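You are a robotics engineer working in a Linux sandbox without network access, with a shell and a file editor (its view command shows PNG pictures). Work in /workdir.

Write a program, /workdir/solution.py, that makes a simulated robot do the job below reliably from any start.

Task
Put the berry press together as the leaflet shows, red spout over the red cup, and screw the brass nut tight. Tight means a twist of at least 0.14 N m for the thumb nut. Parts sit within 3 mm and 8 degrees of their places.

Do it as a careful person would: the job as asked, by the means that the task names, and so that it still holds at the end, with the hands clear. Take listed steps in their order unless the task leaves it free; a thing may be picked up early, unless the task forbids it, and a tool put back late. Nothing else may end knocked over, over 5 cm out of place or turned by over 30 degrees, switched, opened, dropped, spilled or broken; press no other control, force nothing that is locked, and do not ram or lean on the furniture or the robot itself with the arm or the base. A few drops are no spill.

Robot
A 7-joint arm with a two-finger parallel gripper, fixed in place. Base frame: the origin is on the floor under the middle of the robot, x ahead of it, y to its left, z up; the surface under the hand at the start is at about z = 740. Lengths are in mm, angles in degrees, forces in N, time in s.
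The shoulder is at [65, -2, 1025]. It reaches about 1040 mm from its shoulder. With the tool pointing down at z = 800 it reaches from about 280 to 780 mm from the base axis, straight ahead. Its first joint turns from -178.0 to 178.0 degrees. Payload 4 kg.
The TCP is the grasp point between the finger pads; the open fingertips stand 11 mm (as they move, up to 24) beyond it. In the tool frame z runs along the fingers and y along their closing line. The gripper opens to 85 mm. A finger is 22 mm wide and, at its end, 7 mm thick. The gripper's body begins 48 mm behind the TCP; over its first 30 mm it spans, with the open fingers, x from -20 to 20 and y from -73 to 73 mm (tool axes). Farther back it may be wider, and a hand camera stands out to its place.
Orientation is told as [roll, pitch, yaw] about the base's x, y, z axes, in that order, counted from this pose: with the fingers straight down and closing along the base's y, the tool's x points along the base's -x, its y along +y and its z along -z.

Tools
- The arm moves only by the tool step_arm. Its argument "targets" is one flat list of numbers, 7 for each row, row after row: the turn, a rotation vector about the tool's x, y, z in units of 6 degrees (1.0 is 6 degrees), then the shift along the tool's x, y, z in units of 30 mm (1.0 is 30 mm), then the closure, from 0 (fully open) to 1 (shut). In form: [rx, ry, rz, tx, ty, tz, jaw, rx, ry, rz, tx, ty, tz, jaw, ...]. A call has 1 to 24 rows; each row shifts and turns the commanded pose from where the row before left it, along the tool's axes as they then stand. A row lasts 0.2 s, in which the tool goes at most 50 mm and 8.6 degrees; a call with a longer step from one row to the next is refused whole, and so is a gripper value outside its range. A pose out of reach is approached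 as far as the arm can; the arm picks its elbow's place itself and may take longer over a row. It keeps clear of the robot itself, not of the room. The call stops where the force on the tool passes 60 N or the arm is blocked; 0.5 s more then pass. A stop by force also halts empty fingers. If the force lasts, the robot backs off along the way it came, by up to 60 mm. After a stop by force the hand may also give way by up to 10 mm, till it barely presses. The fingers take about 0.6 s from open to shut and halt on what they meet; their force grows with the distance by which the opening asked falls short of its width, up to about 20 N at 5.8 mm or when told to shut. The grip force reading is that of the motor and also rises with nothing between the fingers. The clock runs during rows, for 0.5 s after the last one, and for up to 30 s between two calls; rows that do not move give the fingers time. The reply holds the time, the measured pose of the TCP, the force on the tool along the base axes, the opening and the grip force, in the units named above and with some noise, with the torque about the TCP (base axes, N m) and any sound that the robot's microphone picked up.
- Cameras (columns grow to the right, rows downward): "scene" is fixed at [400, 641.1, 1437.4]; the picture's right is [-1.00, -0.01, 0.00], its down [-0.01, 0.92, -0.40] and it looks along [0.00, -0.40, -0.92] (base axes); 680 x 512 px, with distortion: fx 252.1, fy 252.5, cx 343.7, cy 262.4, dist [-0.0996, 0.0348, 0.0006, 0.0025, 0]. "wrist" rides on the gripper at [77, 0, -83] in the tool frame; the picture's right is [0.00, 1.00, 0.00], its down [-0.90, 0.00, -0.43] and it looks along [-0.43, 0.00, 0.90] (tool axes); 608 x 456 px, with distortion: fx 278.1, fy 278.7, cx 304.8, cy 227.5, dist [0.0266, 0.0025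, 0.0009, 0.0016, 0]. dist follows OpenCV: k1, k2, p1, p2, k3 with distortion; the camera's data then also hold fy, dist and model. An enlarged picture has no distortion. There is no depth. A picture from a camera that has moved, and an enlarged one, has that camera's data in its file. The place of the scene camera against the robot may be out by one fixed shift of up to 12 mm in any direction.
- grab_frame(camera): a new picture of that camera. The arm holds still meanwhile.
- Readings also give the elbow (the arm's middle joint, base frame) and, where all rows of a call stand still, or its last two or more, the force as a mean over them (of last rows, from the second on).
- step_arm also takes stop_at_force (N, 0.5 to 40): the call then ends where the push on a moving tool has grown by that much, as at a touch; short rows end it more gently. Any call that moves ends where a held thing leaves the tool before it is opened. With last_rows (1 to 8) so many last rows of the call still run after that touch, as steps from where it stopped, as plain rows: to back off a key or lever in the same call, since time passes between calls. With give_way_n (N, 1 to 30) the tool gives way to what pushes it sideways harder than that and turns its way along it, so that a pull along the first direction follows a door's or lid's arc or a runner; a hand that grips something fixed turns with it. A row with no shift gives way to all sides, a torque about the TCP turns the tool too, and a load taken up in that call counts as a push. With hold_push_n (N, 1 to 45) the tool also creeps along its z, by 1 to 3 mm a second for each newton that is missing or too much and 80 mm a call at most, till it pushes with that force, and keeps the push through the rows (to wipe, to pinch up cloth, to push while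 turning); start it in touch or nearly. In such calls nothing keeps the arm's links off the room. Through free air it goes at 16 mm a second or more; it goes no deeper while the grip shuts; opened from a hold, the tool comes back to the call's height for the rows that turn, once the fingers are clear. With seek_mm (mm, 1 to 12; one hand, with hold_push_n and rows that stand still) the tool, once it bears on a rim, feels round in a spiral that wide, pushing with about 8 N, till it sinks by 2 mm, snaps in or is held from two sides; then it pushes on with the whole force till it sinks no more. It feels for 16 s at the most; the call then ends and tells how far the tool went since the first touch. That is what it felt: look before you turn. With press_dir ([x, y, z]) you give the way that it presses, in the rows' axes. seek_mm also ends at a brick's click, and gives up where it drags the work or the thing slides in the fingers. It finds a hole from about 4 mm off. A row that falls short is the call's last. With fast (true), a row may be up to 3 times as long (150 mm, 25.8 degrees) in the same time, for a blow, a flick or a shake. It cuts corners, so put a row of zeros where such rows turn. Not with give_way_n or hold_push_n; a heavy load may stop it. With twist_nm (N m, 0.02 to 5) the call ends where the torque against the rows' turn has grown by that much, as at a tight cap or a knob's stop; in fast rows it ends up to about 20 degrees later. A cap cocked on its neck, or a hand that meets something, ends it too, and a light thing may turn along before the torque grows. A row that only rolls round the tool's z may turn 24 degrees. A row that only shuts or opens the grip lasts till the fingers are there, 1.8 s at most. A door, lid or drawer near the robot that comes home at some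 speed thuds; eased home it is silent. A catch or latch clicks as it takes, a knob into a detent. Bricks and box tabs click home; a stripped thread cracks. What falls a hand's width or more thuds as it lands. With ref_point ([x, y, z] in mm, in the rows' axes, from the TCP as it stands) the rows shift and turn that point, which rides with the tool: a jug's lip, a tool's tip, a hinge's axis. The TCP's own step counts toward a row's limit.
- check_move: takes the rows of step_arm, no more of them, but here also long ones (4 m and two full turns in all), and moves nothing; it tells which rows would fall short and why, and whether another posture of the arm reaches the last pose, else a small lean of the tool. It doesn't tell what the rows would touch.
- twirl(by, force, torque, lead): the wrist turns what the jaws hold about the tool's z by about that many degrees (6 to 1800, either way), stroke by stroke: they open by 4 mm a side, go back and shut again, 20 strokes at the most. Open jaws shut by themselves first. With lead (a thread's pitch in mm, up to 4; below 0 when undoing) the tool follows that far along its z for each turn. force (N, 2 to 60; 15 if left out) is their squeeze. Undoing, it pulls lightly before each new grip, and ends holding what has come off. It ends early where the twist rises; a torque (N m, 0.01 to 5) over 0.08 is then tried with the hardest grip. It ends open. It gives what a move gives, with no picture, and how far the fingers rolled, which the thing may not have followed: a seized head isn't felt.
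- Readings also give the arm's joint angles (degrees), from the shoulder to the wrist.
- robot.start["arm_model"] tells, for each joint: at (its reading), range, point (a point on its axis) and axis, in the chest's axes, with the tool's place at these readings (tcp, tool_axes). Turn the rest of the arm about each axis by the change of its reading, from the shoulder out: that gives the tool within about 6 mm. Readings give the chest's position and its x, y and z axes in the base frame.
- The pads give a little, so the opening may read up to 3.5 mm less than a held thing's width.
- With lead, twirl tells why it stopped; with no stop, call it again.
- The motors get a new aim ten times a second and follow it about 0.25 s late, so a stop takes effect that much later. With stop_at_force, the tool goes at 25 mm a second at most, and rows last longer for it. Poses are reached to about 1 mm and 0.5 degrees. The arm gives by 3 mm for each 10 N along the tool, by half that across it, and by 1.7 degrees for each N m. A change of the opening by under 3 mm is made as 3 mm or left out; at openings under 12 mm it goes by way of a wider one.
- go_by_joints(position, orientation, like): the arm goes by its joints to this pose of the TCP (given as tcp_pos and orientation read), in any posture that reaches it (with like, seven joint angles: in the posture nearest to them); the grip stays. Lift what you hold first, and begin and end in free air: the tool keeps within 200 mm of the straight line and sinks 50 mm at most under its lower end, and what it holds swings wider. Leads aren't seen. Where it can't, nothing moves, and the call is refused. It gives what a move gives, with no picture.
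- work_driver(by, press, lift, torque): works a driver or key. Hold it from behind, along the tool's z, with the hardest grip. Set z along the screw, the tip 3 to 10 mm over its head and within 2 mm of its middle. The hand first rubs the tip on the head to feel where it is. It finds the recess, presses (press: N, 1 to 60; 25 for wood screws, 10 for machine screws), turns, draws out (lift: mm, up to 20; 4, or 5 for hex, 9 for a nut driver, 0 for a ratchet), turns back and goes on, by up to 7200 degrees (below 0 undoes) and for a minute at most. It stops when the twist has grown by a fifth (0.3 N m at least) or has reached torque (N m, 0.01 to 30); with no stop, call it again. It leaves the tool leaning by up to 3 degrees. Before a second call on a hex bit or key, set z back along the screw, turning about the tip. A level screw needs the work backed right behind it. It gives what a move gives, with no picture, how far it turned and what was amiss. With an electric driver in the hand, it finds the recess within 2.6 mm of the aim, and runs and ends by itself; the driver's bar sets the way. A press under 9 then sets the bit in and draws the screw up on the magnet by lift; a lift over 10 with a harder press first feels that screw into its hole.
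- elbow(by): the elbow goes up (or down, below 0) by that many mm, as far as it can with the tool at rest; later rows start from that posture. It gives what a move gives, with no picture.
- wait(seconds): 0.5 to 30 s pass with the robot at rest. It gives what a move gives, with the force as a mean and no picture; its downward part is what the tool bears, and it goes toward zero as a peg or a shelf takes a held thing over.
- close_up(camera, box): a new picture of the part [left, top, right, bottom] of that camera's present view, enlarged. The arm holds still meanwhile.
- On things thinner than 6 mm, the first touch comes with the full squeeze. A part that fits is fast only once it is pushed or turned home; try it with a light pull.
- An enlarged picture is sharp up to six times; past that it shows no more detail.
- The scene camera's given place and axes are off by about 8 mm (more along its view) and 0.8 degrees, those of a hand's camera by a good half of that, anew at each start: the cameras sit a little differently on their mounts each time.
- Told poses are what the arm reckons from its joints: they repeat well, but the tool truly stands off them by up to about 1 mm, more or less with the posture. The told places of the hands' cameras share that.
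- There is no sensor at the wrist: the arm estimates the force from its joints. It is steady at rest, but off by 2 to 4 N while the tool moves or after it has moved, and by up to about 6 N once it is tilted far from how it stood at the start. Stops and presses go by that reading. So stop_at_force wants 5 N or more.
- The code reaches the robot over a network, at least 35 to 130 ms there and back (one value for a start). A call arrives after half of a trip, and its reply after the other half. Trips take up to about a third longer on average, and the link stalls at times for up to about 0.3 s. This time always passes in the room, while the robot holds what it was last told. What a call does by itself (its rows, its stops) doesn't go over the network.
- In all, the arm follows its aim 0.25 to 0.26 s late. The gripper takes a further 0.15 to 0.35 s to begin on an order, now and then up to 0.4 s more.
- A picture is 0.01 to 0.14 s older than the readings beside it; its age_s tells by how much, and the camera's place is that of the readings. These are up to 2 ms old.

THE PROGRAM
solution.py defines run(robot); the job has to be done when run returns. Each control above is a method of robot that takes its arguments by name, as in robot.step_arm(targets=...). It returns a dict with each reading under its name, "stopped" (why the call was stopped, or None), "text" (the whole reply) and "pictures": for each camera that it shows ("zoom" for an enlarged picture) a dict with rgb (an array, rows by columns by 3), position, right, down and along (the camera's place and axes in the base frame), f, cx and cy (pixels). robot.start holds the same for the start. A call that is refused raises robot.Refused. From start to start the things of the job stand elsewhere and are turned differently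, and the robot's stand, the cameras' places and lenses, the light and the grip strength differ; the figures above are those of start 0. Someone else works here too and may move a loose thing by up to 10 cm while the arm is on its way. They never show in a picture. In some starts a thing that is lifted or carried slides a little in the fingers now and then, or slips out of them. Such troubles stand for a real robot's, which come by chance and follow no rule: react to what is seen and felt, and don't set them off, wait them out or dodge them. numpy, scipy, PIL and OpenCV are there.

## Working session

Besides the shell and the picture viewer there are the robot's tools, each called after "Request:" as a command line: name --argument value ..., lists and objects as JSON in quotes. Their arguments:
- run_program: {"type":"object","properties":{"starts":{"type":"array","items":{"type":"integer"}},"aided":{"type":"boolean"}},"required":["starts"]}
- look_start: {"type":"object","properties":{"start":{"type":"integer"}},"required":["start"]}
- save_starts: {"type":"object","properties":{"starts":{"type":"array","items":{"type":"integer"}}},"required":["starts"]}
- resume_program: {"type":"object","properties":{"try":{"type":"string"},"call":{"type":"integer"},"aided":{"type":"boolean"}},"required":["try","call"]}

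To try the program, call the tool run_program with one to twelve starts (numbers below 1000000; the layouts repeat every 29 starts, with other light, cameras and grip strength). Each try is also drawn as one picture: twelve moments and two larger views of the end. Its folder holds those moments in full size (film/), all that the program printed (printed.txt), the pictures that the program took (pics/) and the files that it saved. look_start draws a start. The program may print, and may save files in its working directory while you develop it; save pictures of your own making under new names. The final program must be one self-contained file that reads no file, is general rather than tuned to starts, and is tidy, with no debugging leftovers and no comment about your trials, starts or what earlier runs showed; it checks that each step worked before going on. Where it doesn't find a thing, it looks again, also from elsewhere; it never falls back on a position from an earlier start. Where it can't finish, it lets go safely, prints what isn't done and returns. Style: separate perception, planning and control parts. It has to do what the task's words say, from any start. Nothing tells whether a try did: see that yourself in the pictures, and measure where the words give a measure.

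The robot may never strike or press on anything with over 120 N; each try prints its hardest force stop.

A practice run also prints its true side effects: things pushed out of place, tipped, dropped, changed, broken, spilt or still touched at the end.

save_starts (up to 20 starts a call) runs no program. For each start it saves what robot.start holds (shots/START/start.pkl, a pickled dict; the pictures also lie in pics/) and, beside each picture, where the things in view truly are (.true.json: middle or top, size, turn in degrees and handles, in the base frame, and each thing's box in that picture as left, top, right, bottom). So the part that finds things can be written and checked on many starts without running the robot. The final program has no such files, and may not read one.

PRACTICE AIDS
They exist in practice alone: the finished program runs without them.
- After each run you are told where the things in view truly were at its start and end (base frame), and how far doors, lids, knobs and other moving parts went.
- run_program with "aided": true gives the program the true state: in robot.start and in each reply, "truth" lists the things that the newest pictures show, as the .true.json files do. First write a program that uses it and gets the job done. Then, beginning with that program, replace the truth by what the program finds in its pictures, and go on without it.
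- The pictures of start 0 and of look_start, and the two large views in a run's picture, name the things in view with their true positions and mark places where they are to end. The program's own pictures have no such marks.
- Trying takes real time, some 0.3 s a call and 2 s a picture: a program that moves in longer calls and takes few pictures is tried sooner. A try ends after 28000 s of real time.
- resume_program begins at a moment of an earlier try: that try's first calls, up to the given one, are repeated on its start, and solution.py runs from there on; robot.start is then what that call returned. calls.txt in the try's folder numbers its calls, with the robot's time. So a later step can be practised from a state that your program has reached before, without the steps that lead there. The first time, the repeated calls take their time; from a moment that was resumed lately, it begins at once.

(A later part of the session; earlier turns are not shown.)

```bash
cd /workdir; cat > /tmp/sheet.py <<'E'
import cv2,numpy as np,sys,glob
d=sys.argv[1]; fs=sorted(glob.glob(d+'/pics/*.png'))[11:]
w,h,cols=128,96,12
o=[]
for f in fs:
    i=cv2.resize(cv2.imread(f),(w,h),interpolation=cv2.INTER_AREA)
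    cv2.putText(i,f.split('/')[-1][:3],(2,11),0,0.4,(0,255,255),1);o.append(i)
while len(o)%cols:o.append(np.zeros_like(o[0]))
cv2.imwrite(sys.argv[2],np.vstack([np.hstack(o[i:i+cols]) for i in range(0,len(o),cols)]))
E
for s in 232 238 239; do python /tmp/sheet.py runs/047_start$s /tmp/sh$s.png; done; for s in 220 221 226 230 231; do python /tmp/sheet.py runs/046_start$s /tmp/sh$s.png; done
```

```text
(no output)
```

View /tmp/sh232.png

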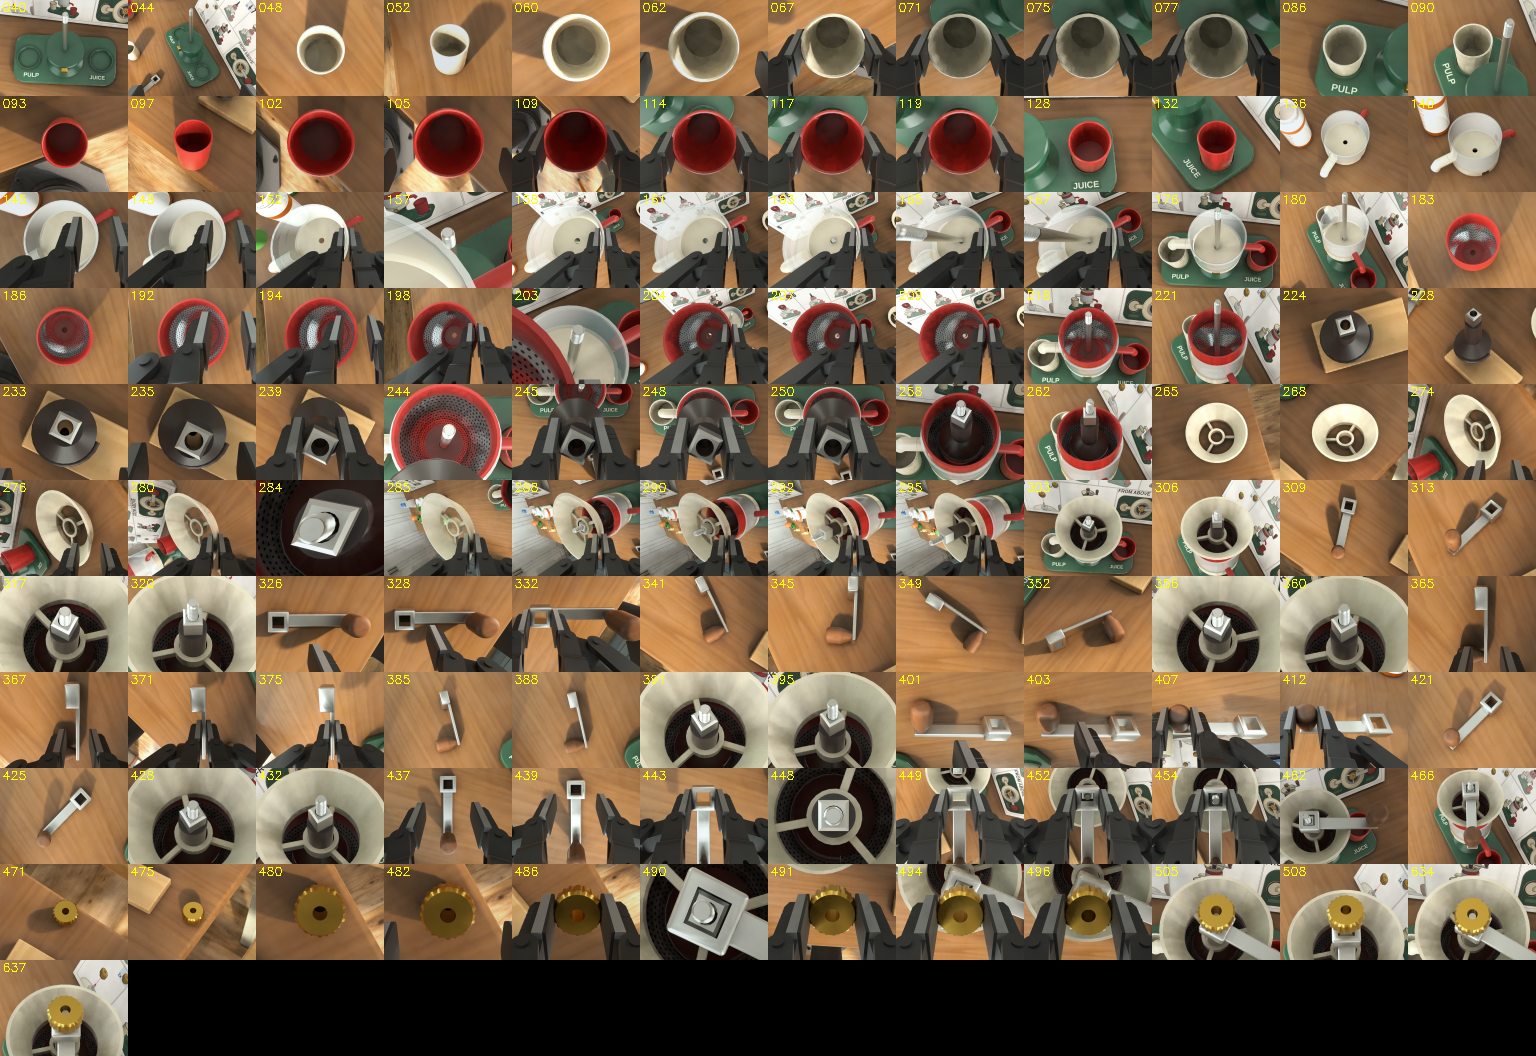

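View /tmp/sh238.png

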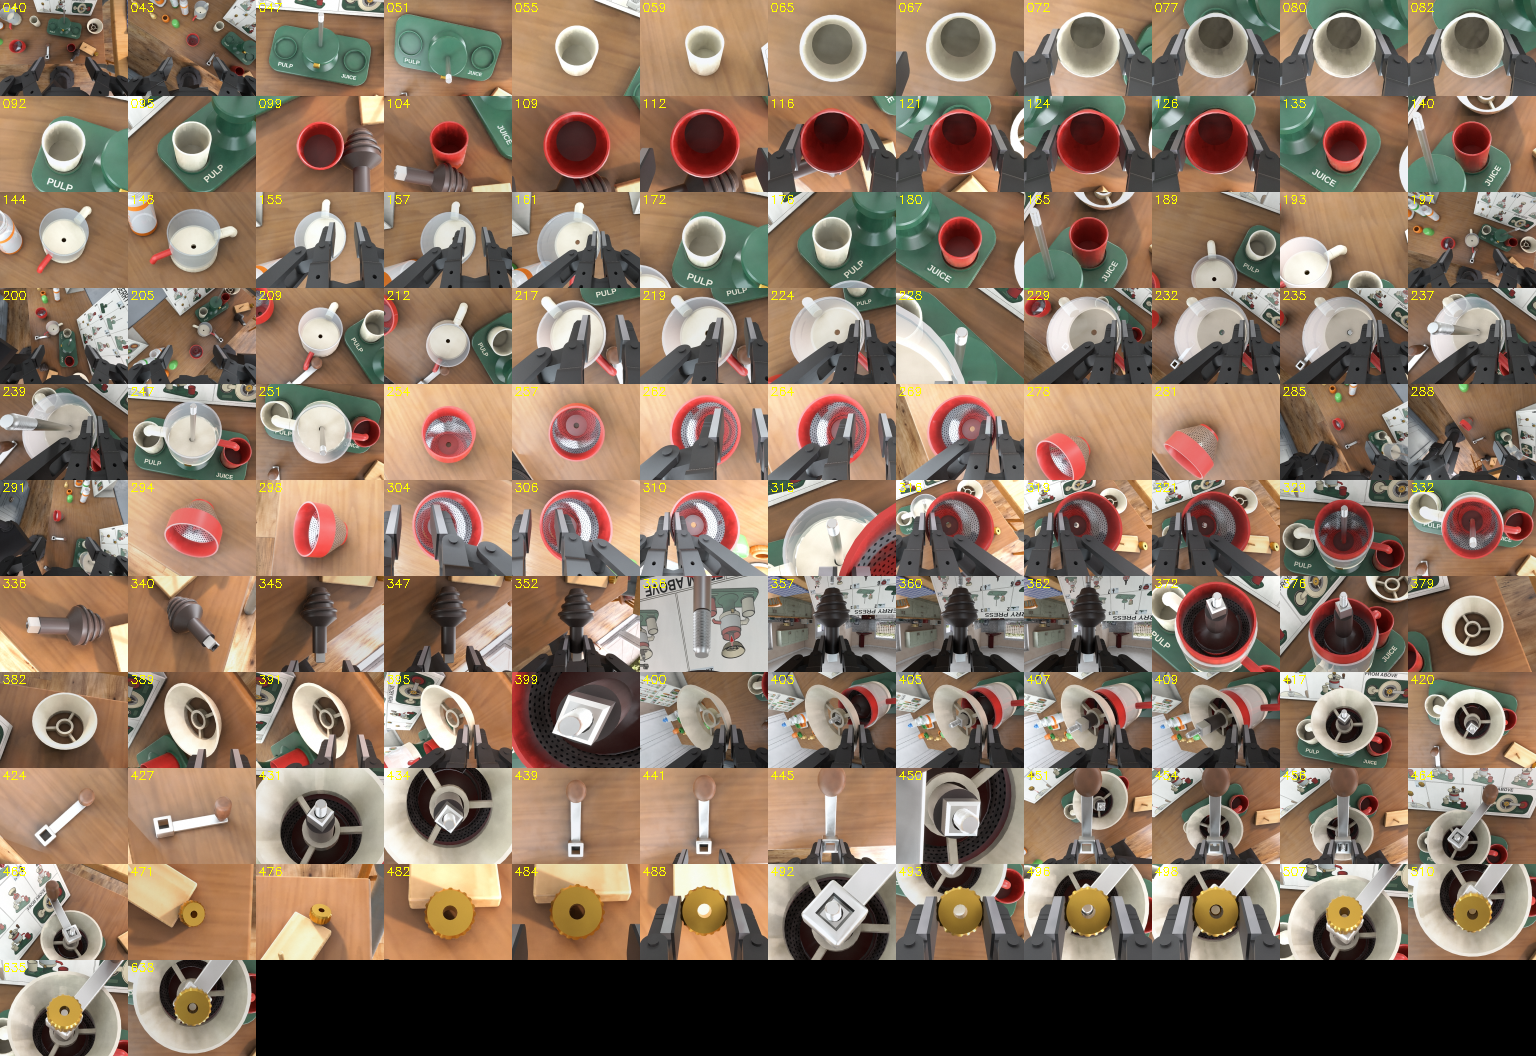

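View /tmp/sh239.png

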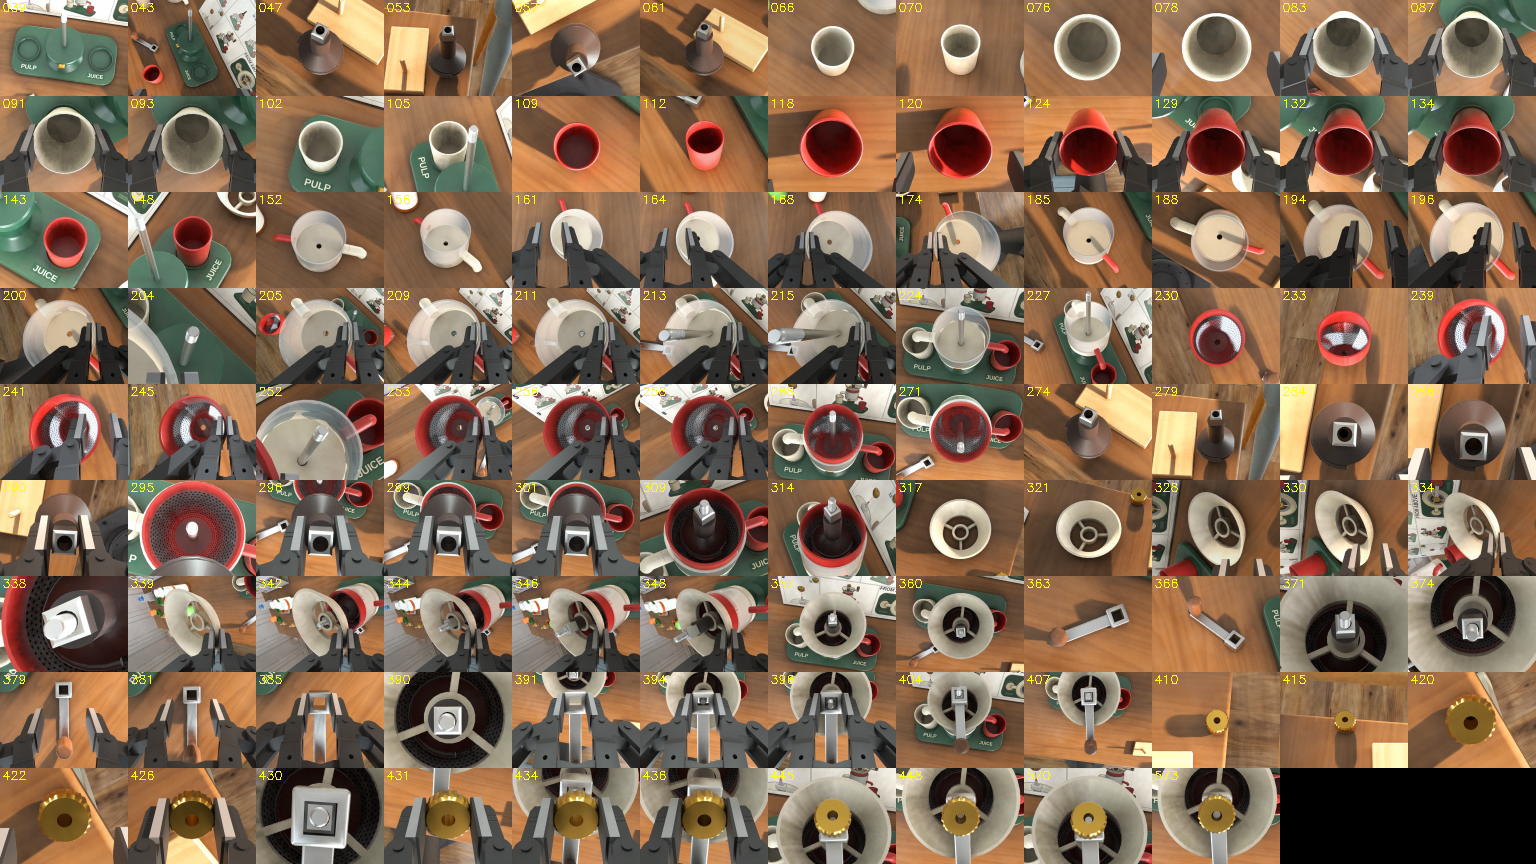

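View /tmp/sh221.png

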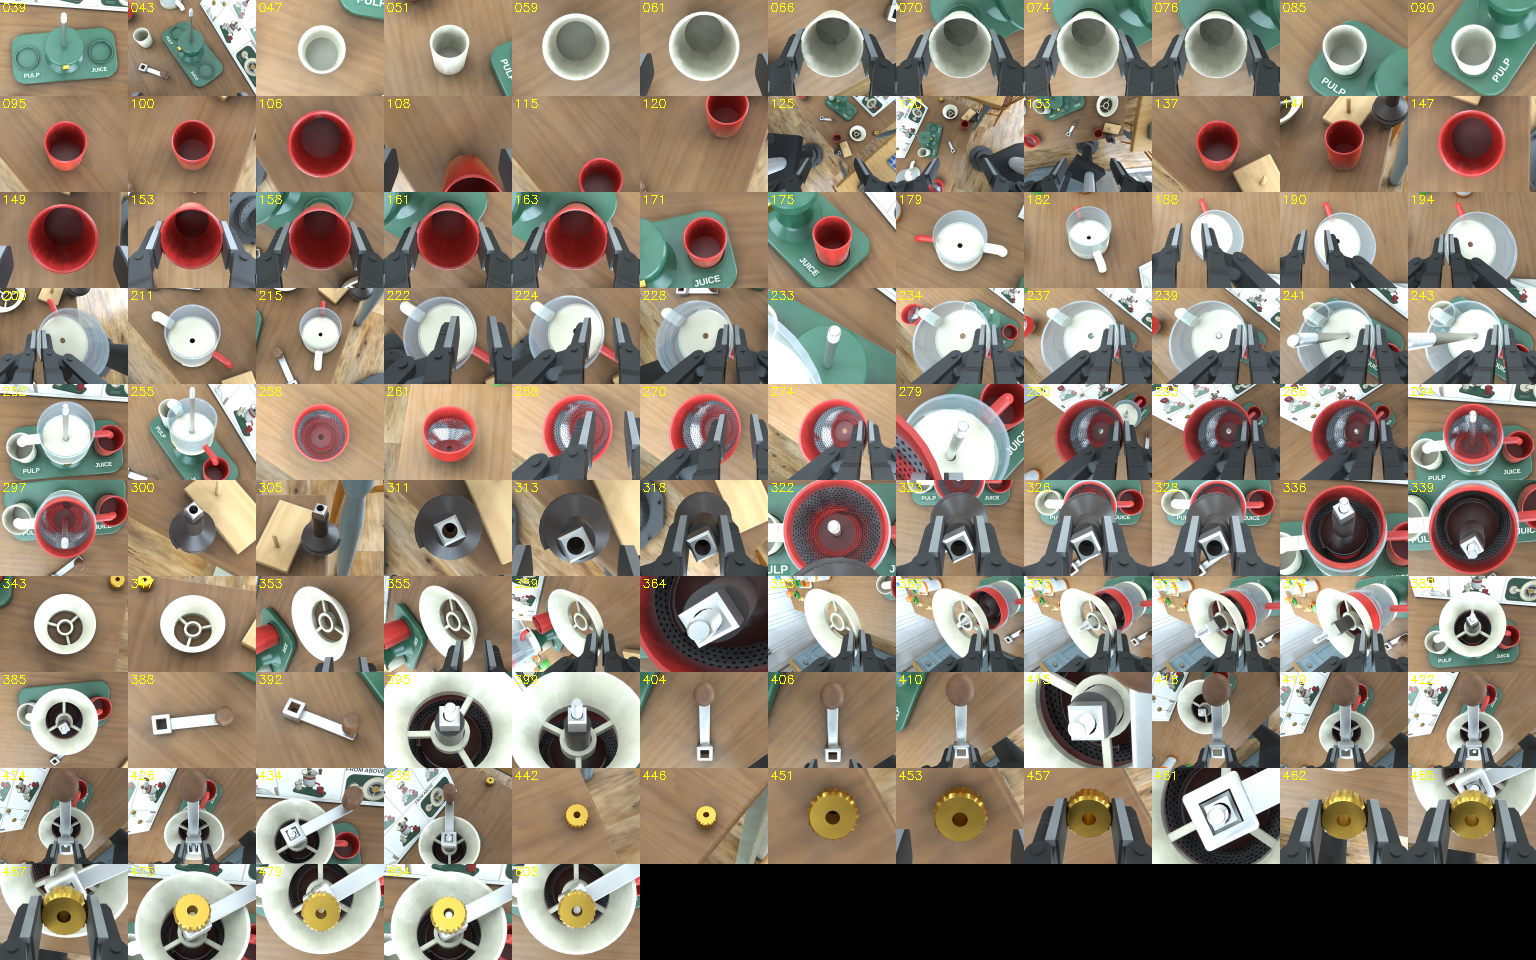

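View /tmp/sh230.png

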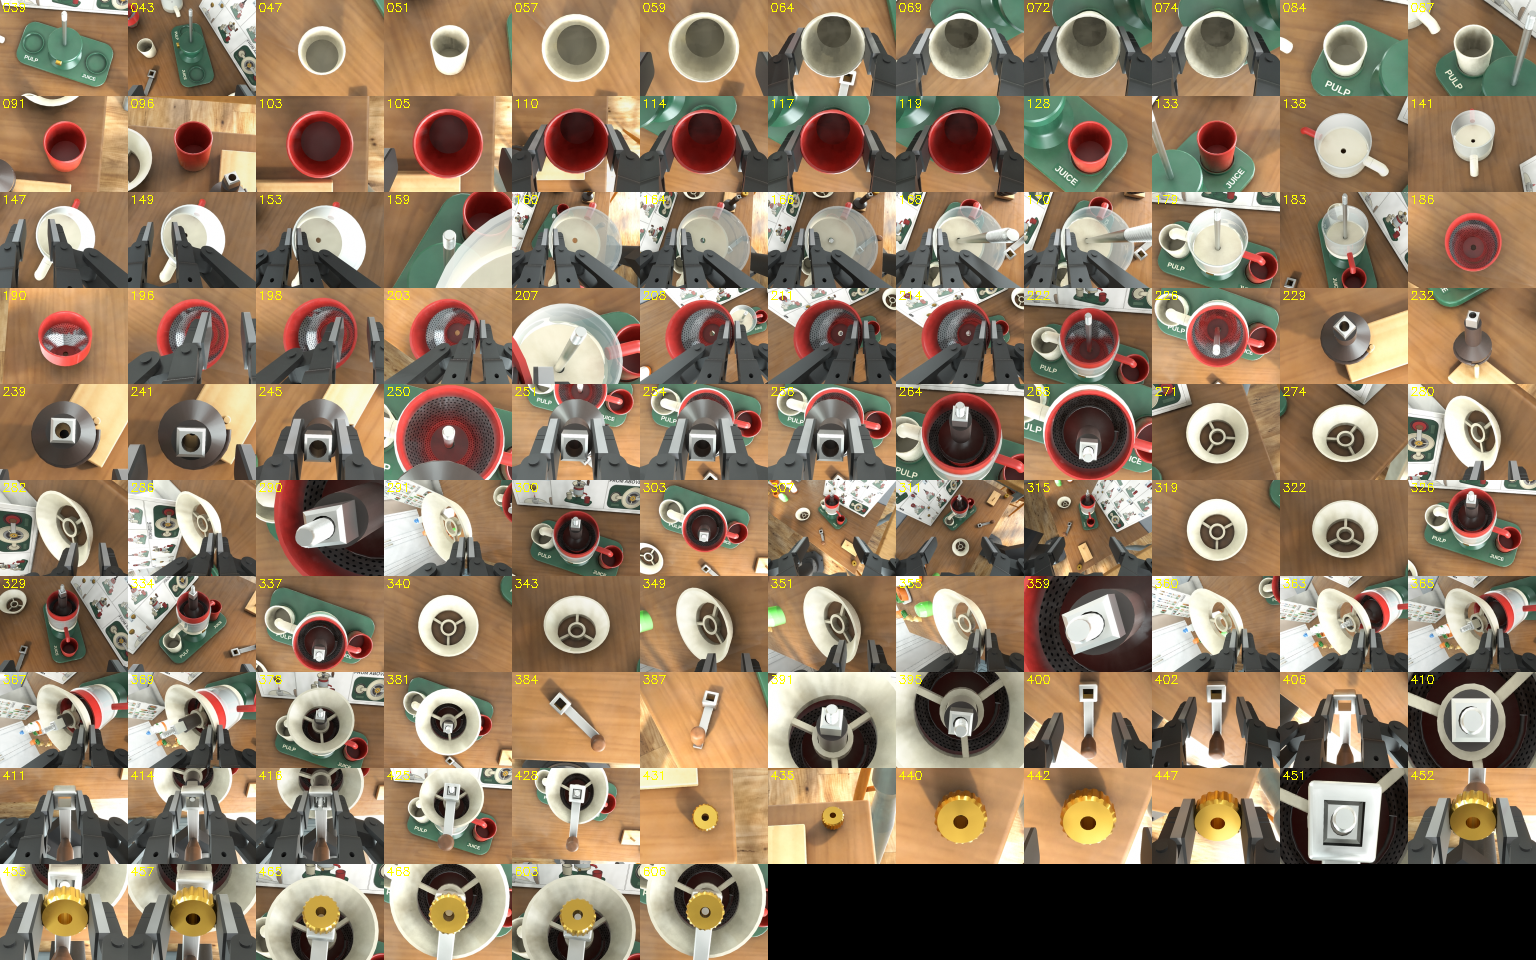

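View /tmp/sh231.png

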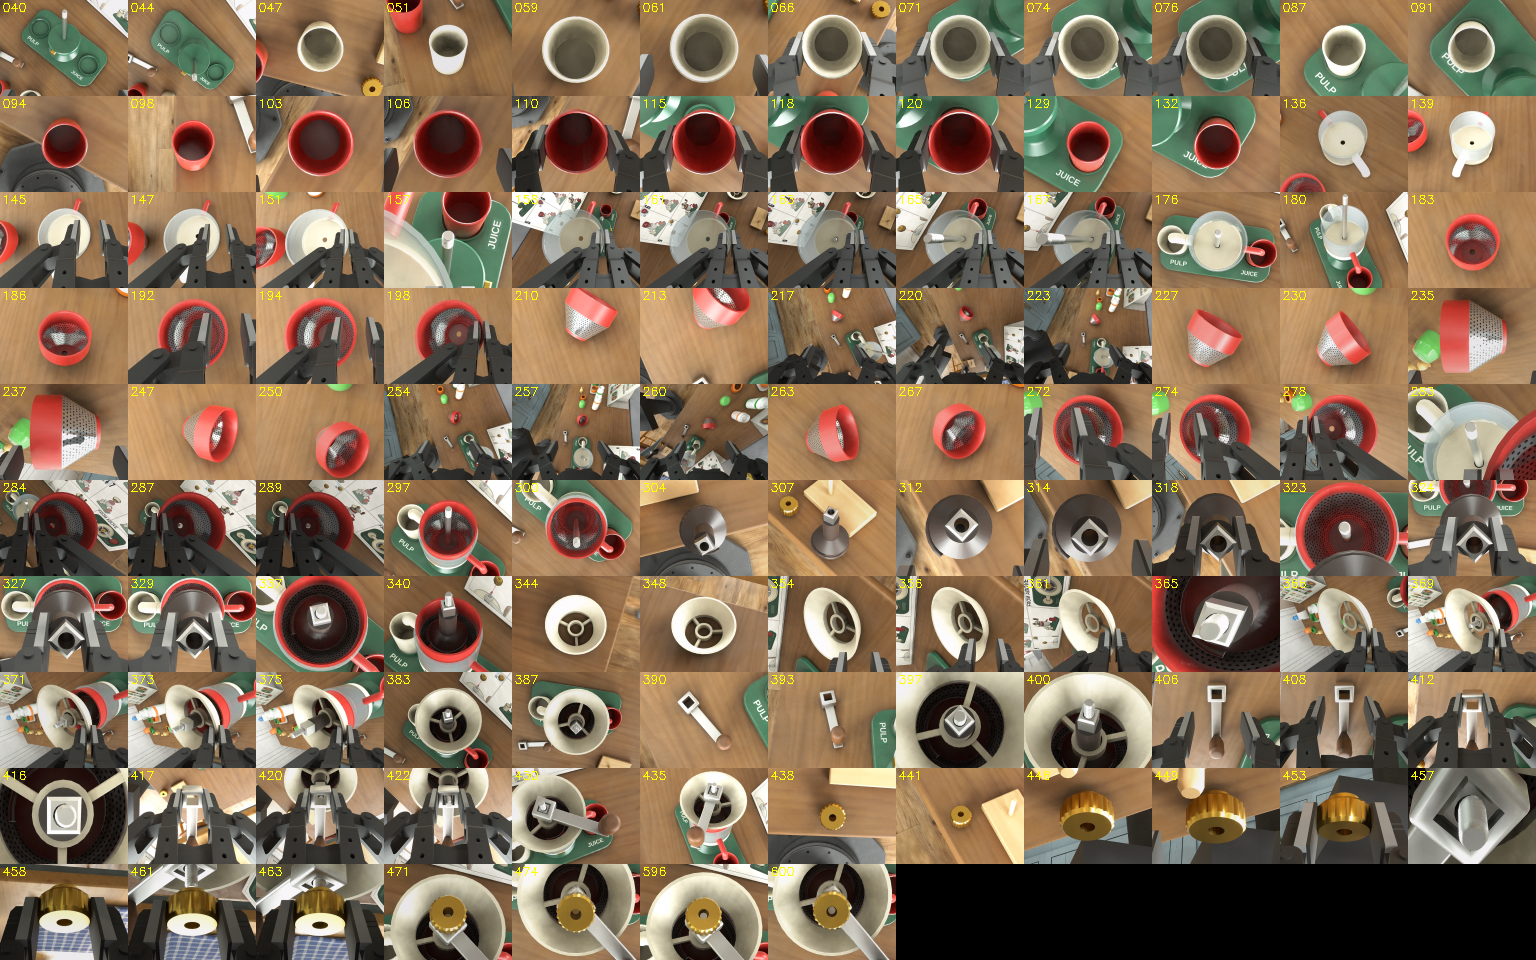

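View /tmp/sh220.png

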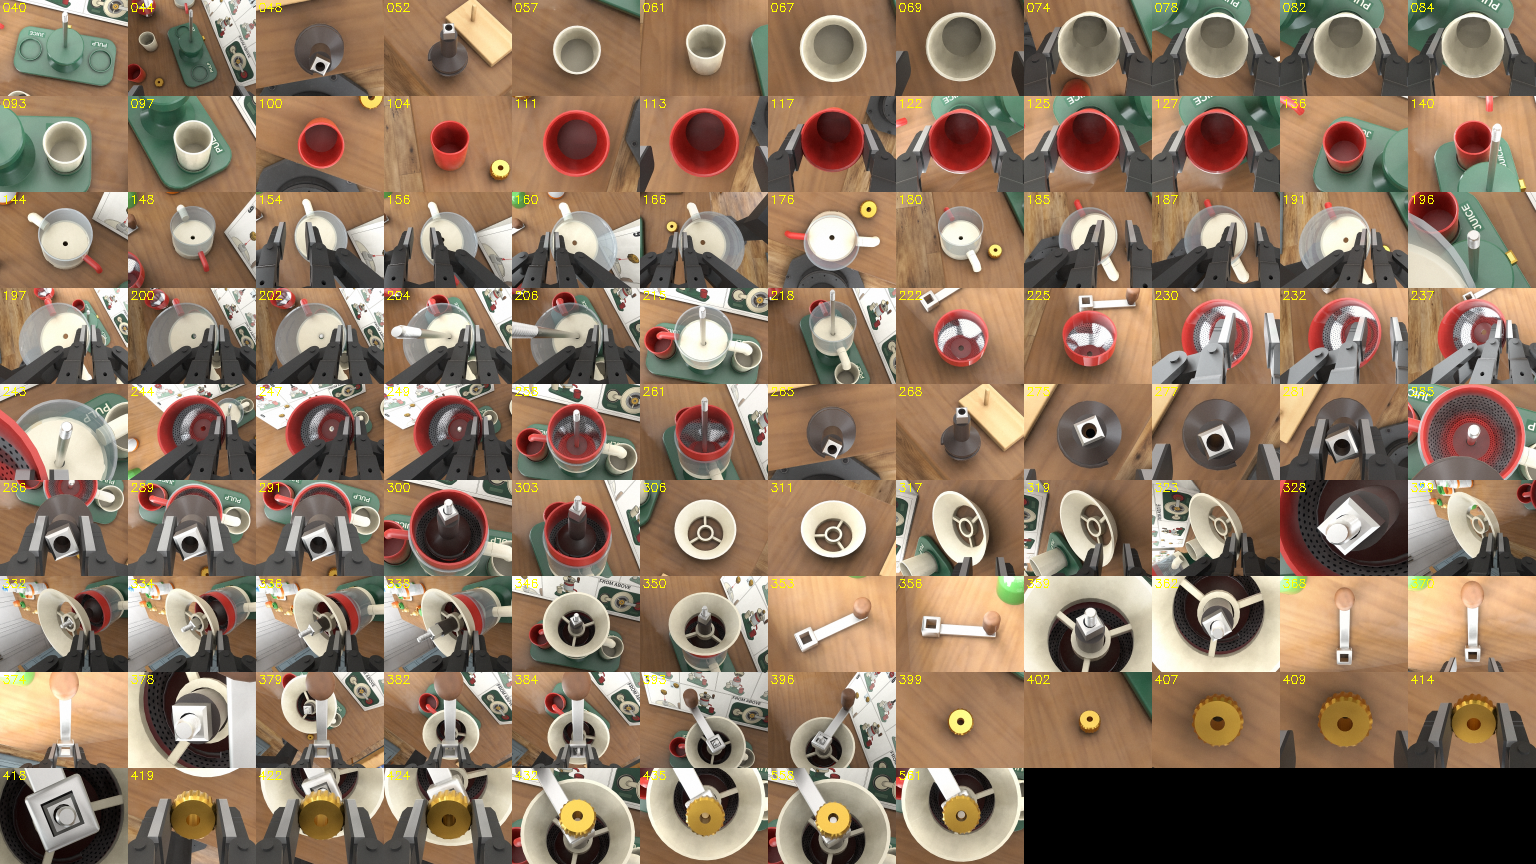

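View /tmp/sh226.png

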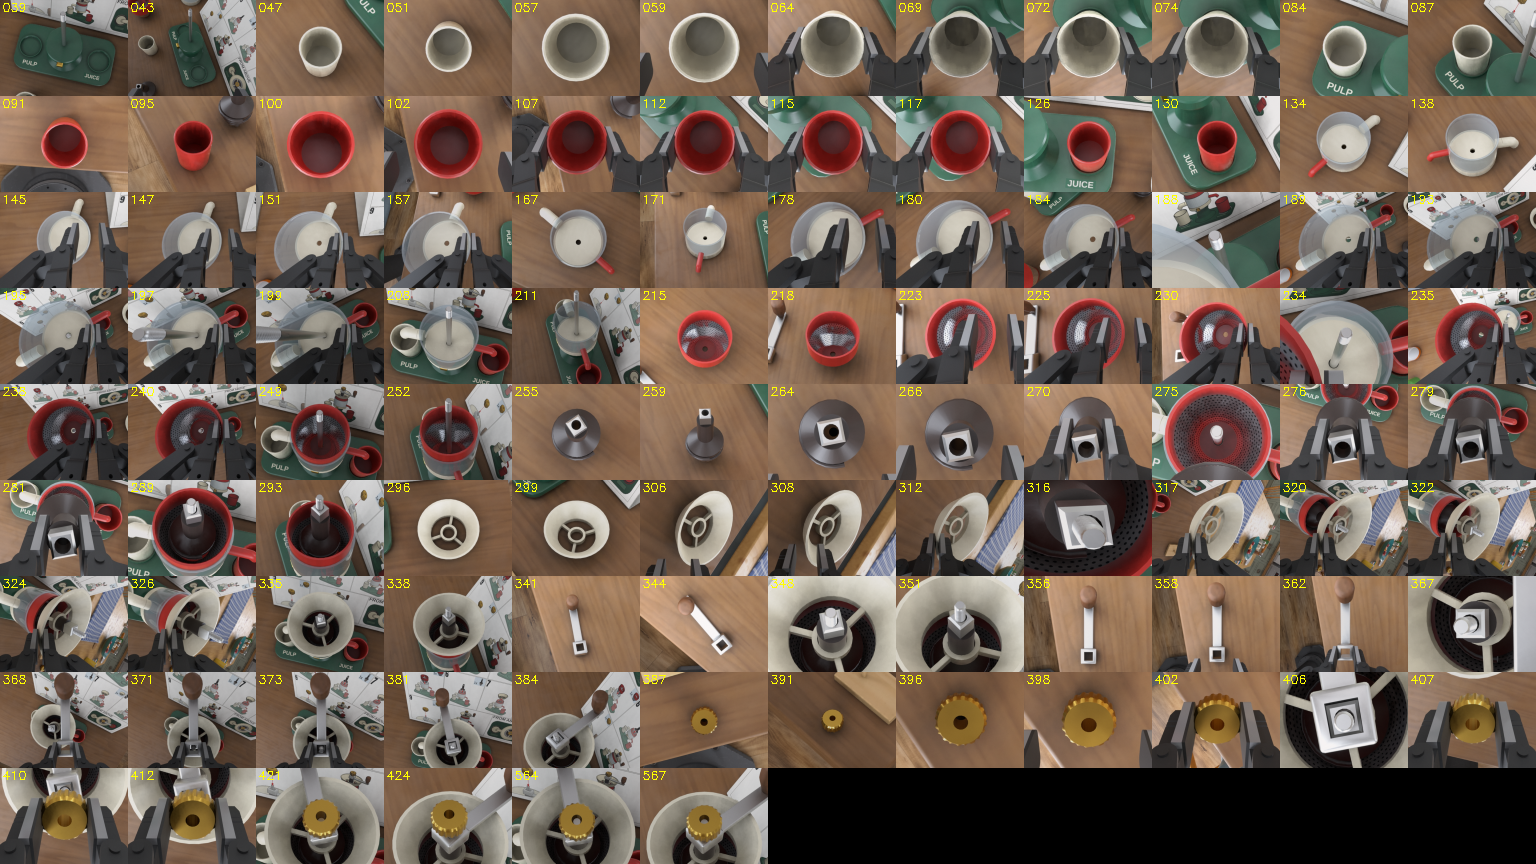

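```bash
cd /workdir; cat > /tmp/strip.py <<'E'
import cv2,numpy as np,glob
rows=[]
for d in ('046_start223','047_start233','047_start241','047_start243'):
    fs=sorted(glob.glob(f'runs/{d}/pics/*.png'))
    k=[i for i,f in enumerate(fs) if 'wrist' in f and int(f.split('/')[-1][:3])>55][0]
    o=[]
    for f in fs[k-6:k]+fs[k+3:k+7]:
        i=cv2.resize(cv2.imread(f),(152,114),interpolation=cv2.INTER_AREA)
        cv2.putText(i,d[-3:]+':'+f.split('/')[-1][:3],(2,11),0,0.4,(0,255,255),1);o.append(i)
    rows.append(np.hstack(o))
cv2.imwrite('/tmp/strip.png',np.vstack(rows))
E
python /tmp/strip.py; sed -n 246,266p runs/046_start230/calls.txt; python /tmp/sheet.py runs/046_start224 /tmp/sh224.png; python /tmp/sheet.py runs/046_start227 /tmp/sh227.png; python /tmp/sheet.py runs/047_start237 /tmp/sh237.png
```

```text
246 521.9 s step_arm
247 523.1 s step_arm
248 525.5 s step_arm
249 525.6 s close_up
250 529.5 s step_arm
251 531.4 s go_by_joints
252 532.8 s step_arm
253 532.9 s close_up
254 533.2 s close_up
255 535.3 s step_arm
256 536.1 s step_arm
257 537.3 s step_arm
258 539.5 s step_arm
259 541.2 s step_arm
260 544.6 s go_by_joints
261 545.8 s step_arm
262 545.9 s close_up
263 549.9 s go_by_joints
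264 551.1 s step_arm
265 551.3 s close_up
266 574.6 s go_by_joints
```

View /tmp/strip.png

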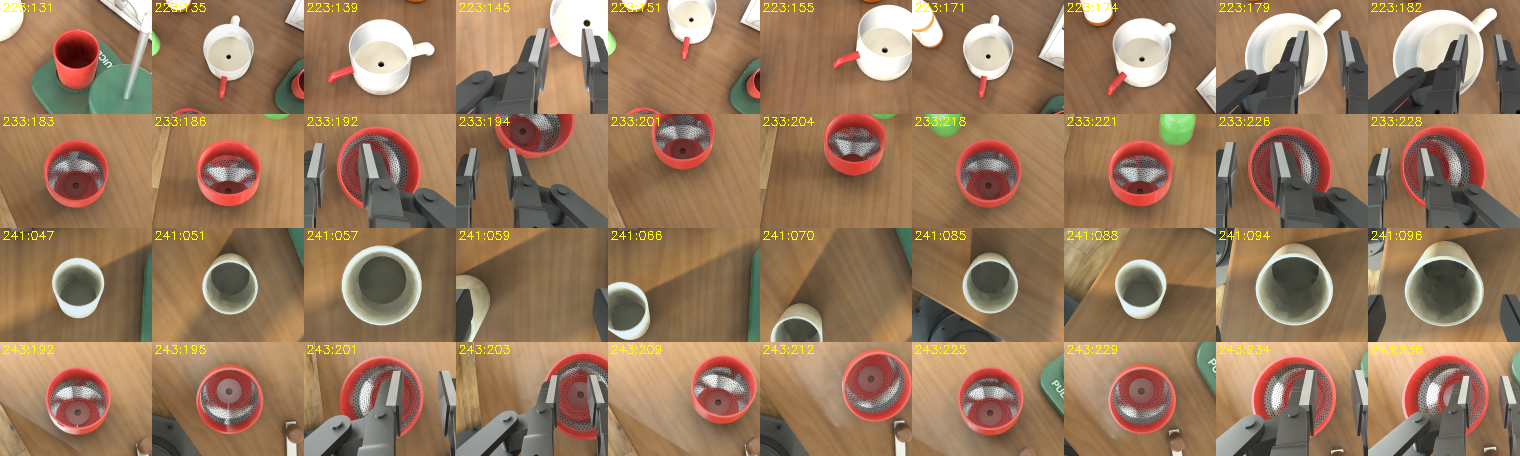

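View /tmp/sh224.png

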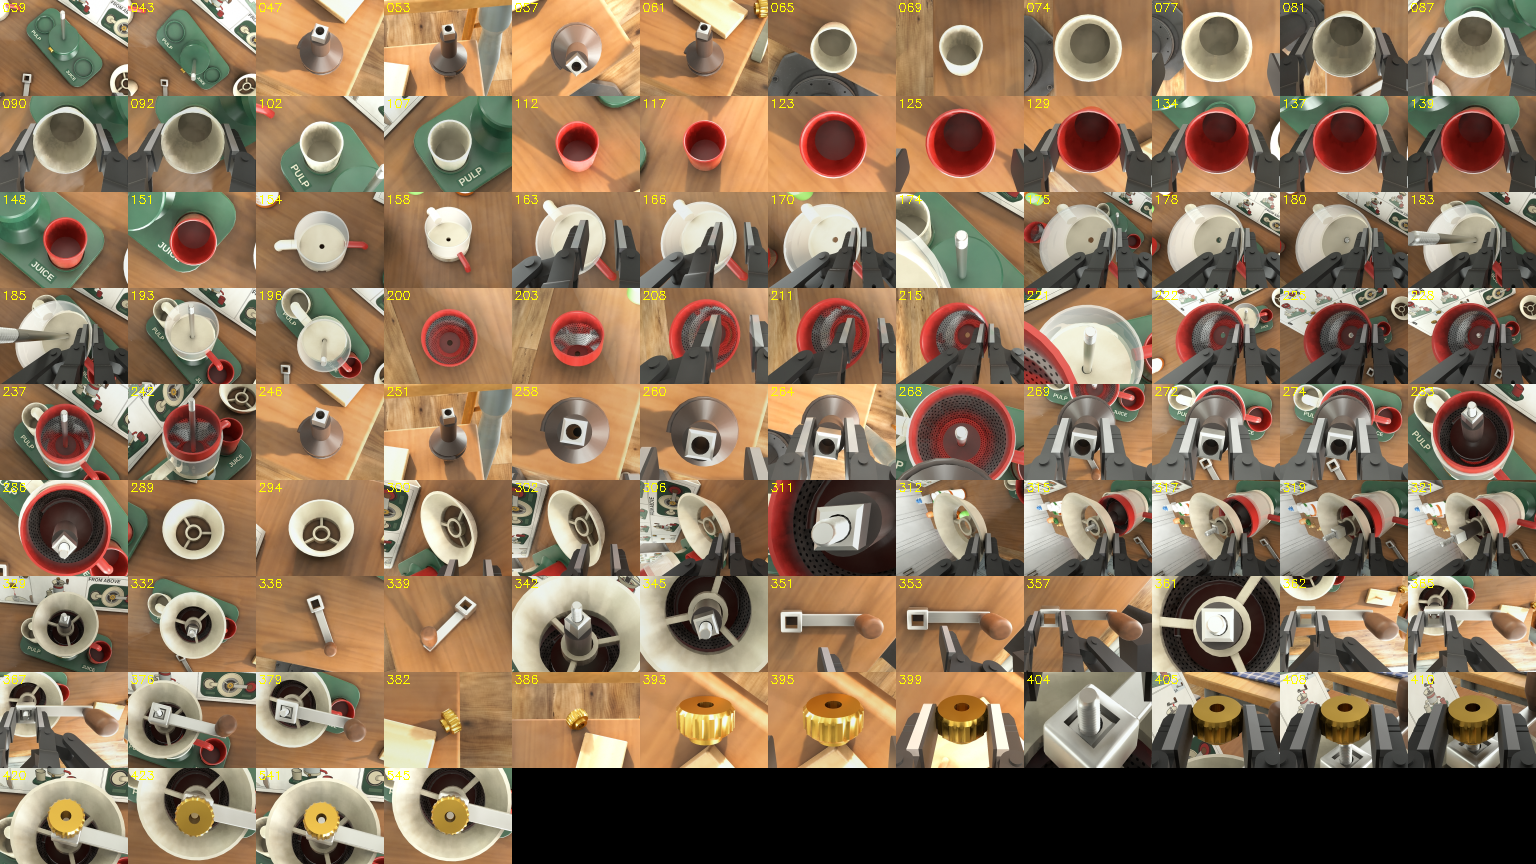

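Request:
run_program --starts '[244,245,246,247,248]'

```text
start 244: the program ran to its end; ended at 1125 s after 530 calls; force stops 0; side effects: none; picture: runs/048_start244/film.png
truly, at the start (base frame, mm): berry press foot middle [327.0, 601.0, 854.0], turned -50.0 degrees; pulp cup middle [173.0, 561.0, 769.0], turned 68.0 degrees; juice cup middle [321.0, 377.0, 769.0], turned -11.0 degrees; press bowl middle [186.0, 822.0, 773.0], turned -125.0 degrees; cone sieve middle [91.0, 633.0, 774.0], turned 25.0 degrees; auger middle [392.0, 215.0, 794.0], turned 129.0 degrees; hopper middle [506.0, 379.0, 755.0], turned -11.0 degrees; berry press crank middle [251.0, 439.0, 762.0], turned 65.0 degrees; thumb nut middle [222.0, 502.0, 749.0], turned -125.0 degrees; drying board middle [420.0, 277.0, 763.0], turned -38.0 degrees; egg box lid middle [594.0, 0.0, 814.0], turned to -0.0 degrees (shut 0.0, open 150.0); egg box middle [594.0, 0.0, 773.0], turned 145.0 degrees
truly, at the end (base frame, mm): berry press foot middle [326.0, 601.0, 854.0], turned -50.0 degrees; pulp cup middle [268.0, 669.0, 785.0], turned -42.0 degrees; juice cup middle [385.0, 532.0, 785.0], turned -30.0 degrees; press bowl middle [325.0, 601.0, 857.0], turned -50.0 degrees; cone sieve middle [326.0, 600.0, 874.0], turned -70.0 degrees; auger middle [326.0, 601.0, 898.0], turned -146.0 degrees; hopper middle [326.0, 601.0, 916.0], turned 44.0 degrees; berry press crank middle [350.0, 565.0, 957.0], turned -56.0 degrees; thumb nut middle [326.0, 601.0, 964.0], turned -129.0 degrees; leaflet middle [533.0, 686.0, 873.0], turned -48.0 degrees; drying board middle [420.0, 277.0, 763.0], turned -38.0 degrees
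truly, parts that move: egg box lid turns from 0 (shut) to 150 (open) degrees: -0 at the start, -0 to -0 on the way, -0 at the end
The press is put together and its nut is tight.

start 245: the program ran to its end; ended at 1101 s after 510 calls; force stops 0; side effects: none; picture: runs/048_start245/film.png
truly, at the start (base frame, mm): berry press foot middle [307.0, 565.0, 854.0], turned -47.0 degrees; pulp cup middle [178.0, 523.0, 769.0], turned 60.0 degrees; juice cup middle [166.0, 404.0, 769.0], turned 121.0 degrees; press bowl middle [109.0, 801.0, 773.0], turned -138.0 degrees; cone sieve middle [87.0, 590.0, 774.0], turned 139.0 degrees; auger middle [336.0, 246.0, 794.0], turned 121.0 degrees; hopper middle [499.0, 386.0, 755.0], turned -24.0 degrees; berry press crank middle [-18.0, 551.0, 762.0], turned -58.0 degrees; thumb nut middle [554.0, 294.0, 749.0], turned 132.0 degrees; drying board middle [394.0, 291.0, 763.0], turned -20.0 degrees
truly, at the end (base frame, mm): berry press foot middle [307.0, 565.0, 854.0], turned -47.0 degrees; pulp cup middle [245.0, 630.0, 785.0], turned -47.0 degrees; juice cup middle [369.0, 500.0, 785.0], turned -41.0 degrees; press bowl middle [306.0, 565.0, 857.0], turned -47.0 degrees; cone sieve middle [307.0, 565.0, 874.0], turned 125.0 degrees; auger middle [307.0, 565.0, 898.0], turned 85.0 degrees; hopper middle [307.0, 565.0, 916.0], turned -10.0 degrees; berry press crank middle [304.0, 522.0, 957.0], turned -95.0 degrees; thumb nut middle [307.0, 565.0, 964.0], turned 175.0 degrees; leaflet middle [499.0, 686.0, 873.0], turned -48.0 degrees; drying board middle [394.0, 291.0, 763.0], turned -20.0 degrees
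truly, parts that move: egg box lid turns from 0 (shut) to 150 (open) degrees: -0 at the start, -0 to -0 on the way, -0 at the end
The press is put together and its nut is tight.

start 246: the program ran to its end; ended at 968 s after 492 calls; force stops 0; side effects: none; picture: runs/048_start246/film.png
truly, at the start (base frame, mm): berry press foot middle [362.0, 503.0, 854.0], turned -49.0 degrees; pulp cup middle [159.0, 516.0, 769.0], turned -35.0 degrees; juice cup middle [304.0, 321.0, 769.0], turned -148.0 degrees; press bowl middle [188.0, 703.0, 773.0], turned -130.0 degrees; cone sieve middle [33.0, 544.0, 774.0], turned -114.0 degrees; auger middle [332.0, 208.0, 794.0], turned 170.0 degrees; hopper middle [541.0, 316.0, 755.0], turned 57.0 degrees; berry press crank middle [232.0, 428.0, 762.0], turned -84.0 degrees; thumb nut middle [442.0, 271.0, 749.0], turned -100.0 degrees; drying board middle [419.0, 202.0, 763.0], turned -63.0 degrees
truly, at the end (base frame, mm): berry press foot middle [362.0, 503.0, 854.0], turned -49.0 degrees; pulp cup middle [303.0, 571.0, 785.0], turned -143.0 degrees; juice cup middle [422.0, 435.0, 785.0], turned 148.0 degrees; press bowl middle [361.0, 504.0, 857.0], turned -49.0 degrees; cone sieve middle [362.0, 503.0, 874.0], turned 151.0 degrees; auger middle [363.0, 504.0, 898.0], turned 105.0 degrees; hopper middle [362.0, 502.0, 916.0], turned 69.0 degrees; berry press crank middle [374.0, 462.0, 957.0], turned -75.0 degrees; thumb nut middle [362.0, 503.0, 964.0], turned -69.0 degrees; leaflet middle [578.0, 623.0, 873.0], turned -45.0 degrees; drying board middle [419.0, 202.0, 763.0], turned -63.0 degrees
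truly, parts that move: egg box lid turns from 0 (shut) to 150 (open) degrees: -0 at the start, -0 to -0 on the way, -0 at the end
The press is put together and its nut is tight.

start 247: the program ran to its end; ended at 1137 s after 554 calls; force stops 0; side effects: none; picture: runs/048_start247/film.png
truly, at the start (base frame, mm): berry press foot middle [435.0, 601.0, 854.0], turned -41.0 degrees; pulp cup middle [203.0, 480.0, 769.0], turned -147.0 degrees; juice cup middle [411.0, 448.0, 769.0], turned 140.0 degrees; press bowl middle [205.0, 776.0, 773.0], turned 47.0 degrees; cone sieve middle [117.0, 623.0, 774.0], turned -67.0 degrees; auger middle [472.0, 350.0, 806.0], turned -40.0 degrees; hopper middle [592.0, 431.0, 755.0], turned 147.0 degrees; berry press crank middle [297.0, 481.0, 762.0], turned 140.0 degrees; thumb nut middle [409.0, 298.0, 749.0], turned 71.0 degrees; egg box lid middle [630.0, 36.0, 814.0], turned to -0.0 degrees (shut 0.0, open 150.0); drying board middle [489.0, 335.0, 763.0], turned -40.0 degrees; egg box middle [629.0, 35.0, 773.0], turned 145.0 degrees
truly, at the end (base frame, mm): berry press foot middle [435.0, 601.0, 854.0], turned -41.0 degrees; pulp cup middle [366.0, 660.0, 785.0], turned -157.0 degrees; juice cup middle [502.0, 542.0, 785.0], turned -156.0 degrees; press bowl middle [433.0, 603.0, 857.0], turned -41.0 degrees; cone sieve middle [435.0, 602.0, 874.0], turned -106.0 degrees; auger middle [435.0, 601.0, 898.0], turned -43.0 degrees; hopper middle [435.0, 601.0, 916.0], turned -173.0 degrees; berry press crank middle [464.0, 633.0, 957.0], turned 47.0 degrees; thumb nut middle [435.0, 601.0, 964.0], turned 151.0 degrees; drying board middle [489.0, 336.0, 763.0], turned -40.0 degrees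; leaflet middle [583.0, 760.0, 873.0], turned -45.0 degrees
truly, parts that move: egg box lid turns from 0 (shut) to 150 (open) degrees: -0 at the start, -0 to -0 on the way, -0 at the end
The press is put together and its nut is tight.

start 248: the program ran to its end; ended at 1131 s after 531 calls; force stops 0; side effects: none; picture: runs/048_start248/film.png
truly, at the start (base frame, mm): berry press foot middle [360.0, 451.0, 854.0], turned -54.0 degrees; pulp cup middle [79.0, 416.0, 769.0], turned 125.0 degrees; juice cup middle [309.0, 289.0, 769.0], turned 101.0 degrees; press bowl middle [142.0, 621.0, 773.0], turned 97.0 degrees; cone sieve middle [33.0, 506.0, 774.0], turned -136.0 degrees; auger middle [464.0, 233.0, 772.0], turned 6.0 degrees; hopper middle [549.0, 251.0, 755.0], turned -58.0 degrees; berry press crank middle [212.0, 365.0, 762.0], turned 105.0 degrees; thumb nut middle [589.0, 354.0, 749.0], turned 121.0 degrees; drying board middle [427.0, 134.0, 763.0], turned -51.0 degrees; egg box lid middle [594.0, -141.0, 814.0], turned to -0.0 degrees (shut 0.0, open 150.0); egg box middle [594.0, -142.0, 773.0], turned 145.0 degrees
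truly, at the end (base frame, mm): berry press foot middle [360.0, 451.0, 854.0], turned -54.0 degrees; pulp cup middle [307.0, 525.0, 785.0], turned -32.0 degrees; juice cup middle [413.0, 378.0, 785.0], turned 62.0 degrees; press bowl middle [359.0, 452.0, 857.0], turned -55.0 degrees; cone sieve middle [360.0, 451.0, 874.0], turned 109.0 degrees; auger middle [359.0, 451.0, 898.0], turned 122.0 degrees; hopper middle [360.0, 450.0, 916.0], turned -24.0 degrees; berry press crank middle [396.0, 474.0, 957.0], turned 32.0 degrees; thumb nut middle [360.0, 451.0, 964.0], turned 102.0 degrees; leaflet middle [490.0, 627.0, 873.0], turned -42.0 degrees; drying board middle [427.0, 134.0, 763.0], turned -51.0 degrees
truly, parts that move: egg box lid turns from 0 (shut) to 150 (open) degrees: -0 at the start, -0 to -0 on the way, -0 at the end
The press is put together and its nut is tight.
```

```bash
cd /workdir; cmp solution.py runs/048_start248/solution.py && cmp solution.py runs/046_start220/solution.py && echo same; for d in runs/048_start*; do echo $d wide $(grep -c grab_frame $d/calls.txt) zoom $(grep -c close_up $d/calls.txt) twirl $(grep -c twirl $d/calls.txt) late_wide: $(grep grab_frame $d/calls.txt | awk '$1>45{printf "%s ",$1}'); done; for s in 244 245 247 248; do python /tmp/sheet.py runs/048_start$s /tmp/sh$s.png; done
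```

```text
same
runs/048_start244 wide 14 zoom 103 twirl 1 late_wide: 111 115 118
runs/048_start245 wide 12 zoom 103 twirl 1 late_wide: 140 143 146
runs/048_start246 wide 9 zoom 96 twirl 1 late_wide:
runs/048_start247 wide 14 zoom 108 twirl 1 late_wide: 191 194 197
runs/048_start248 wide 12 zoom 105 twirl 1 late_wide: 65 68 71
```

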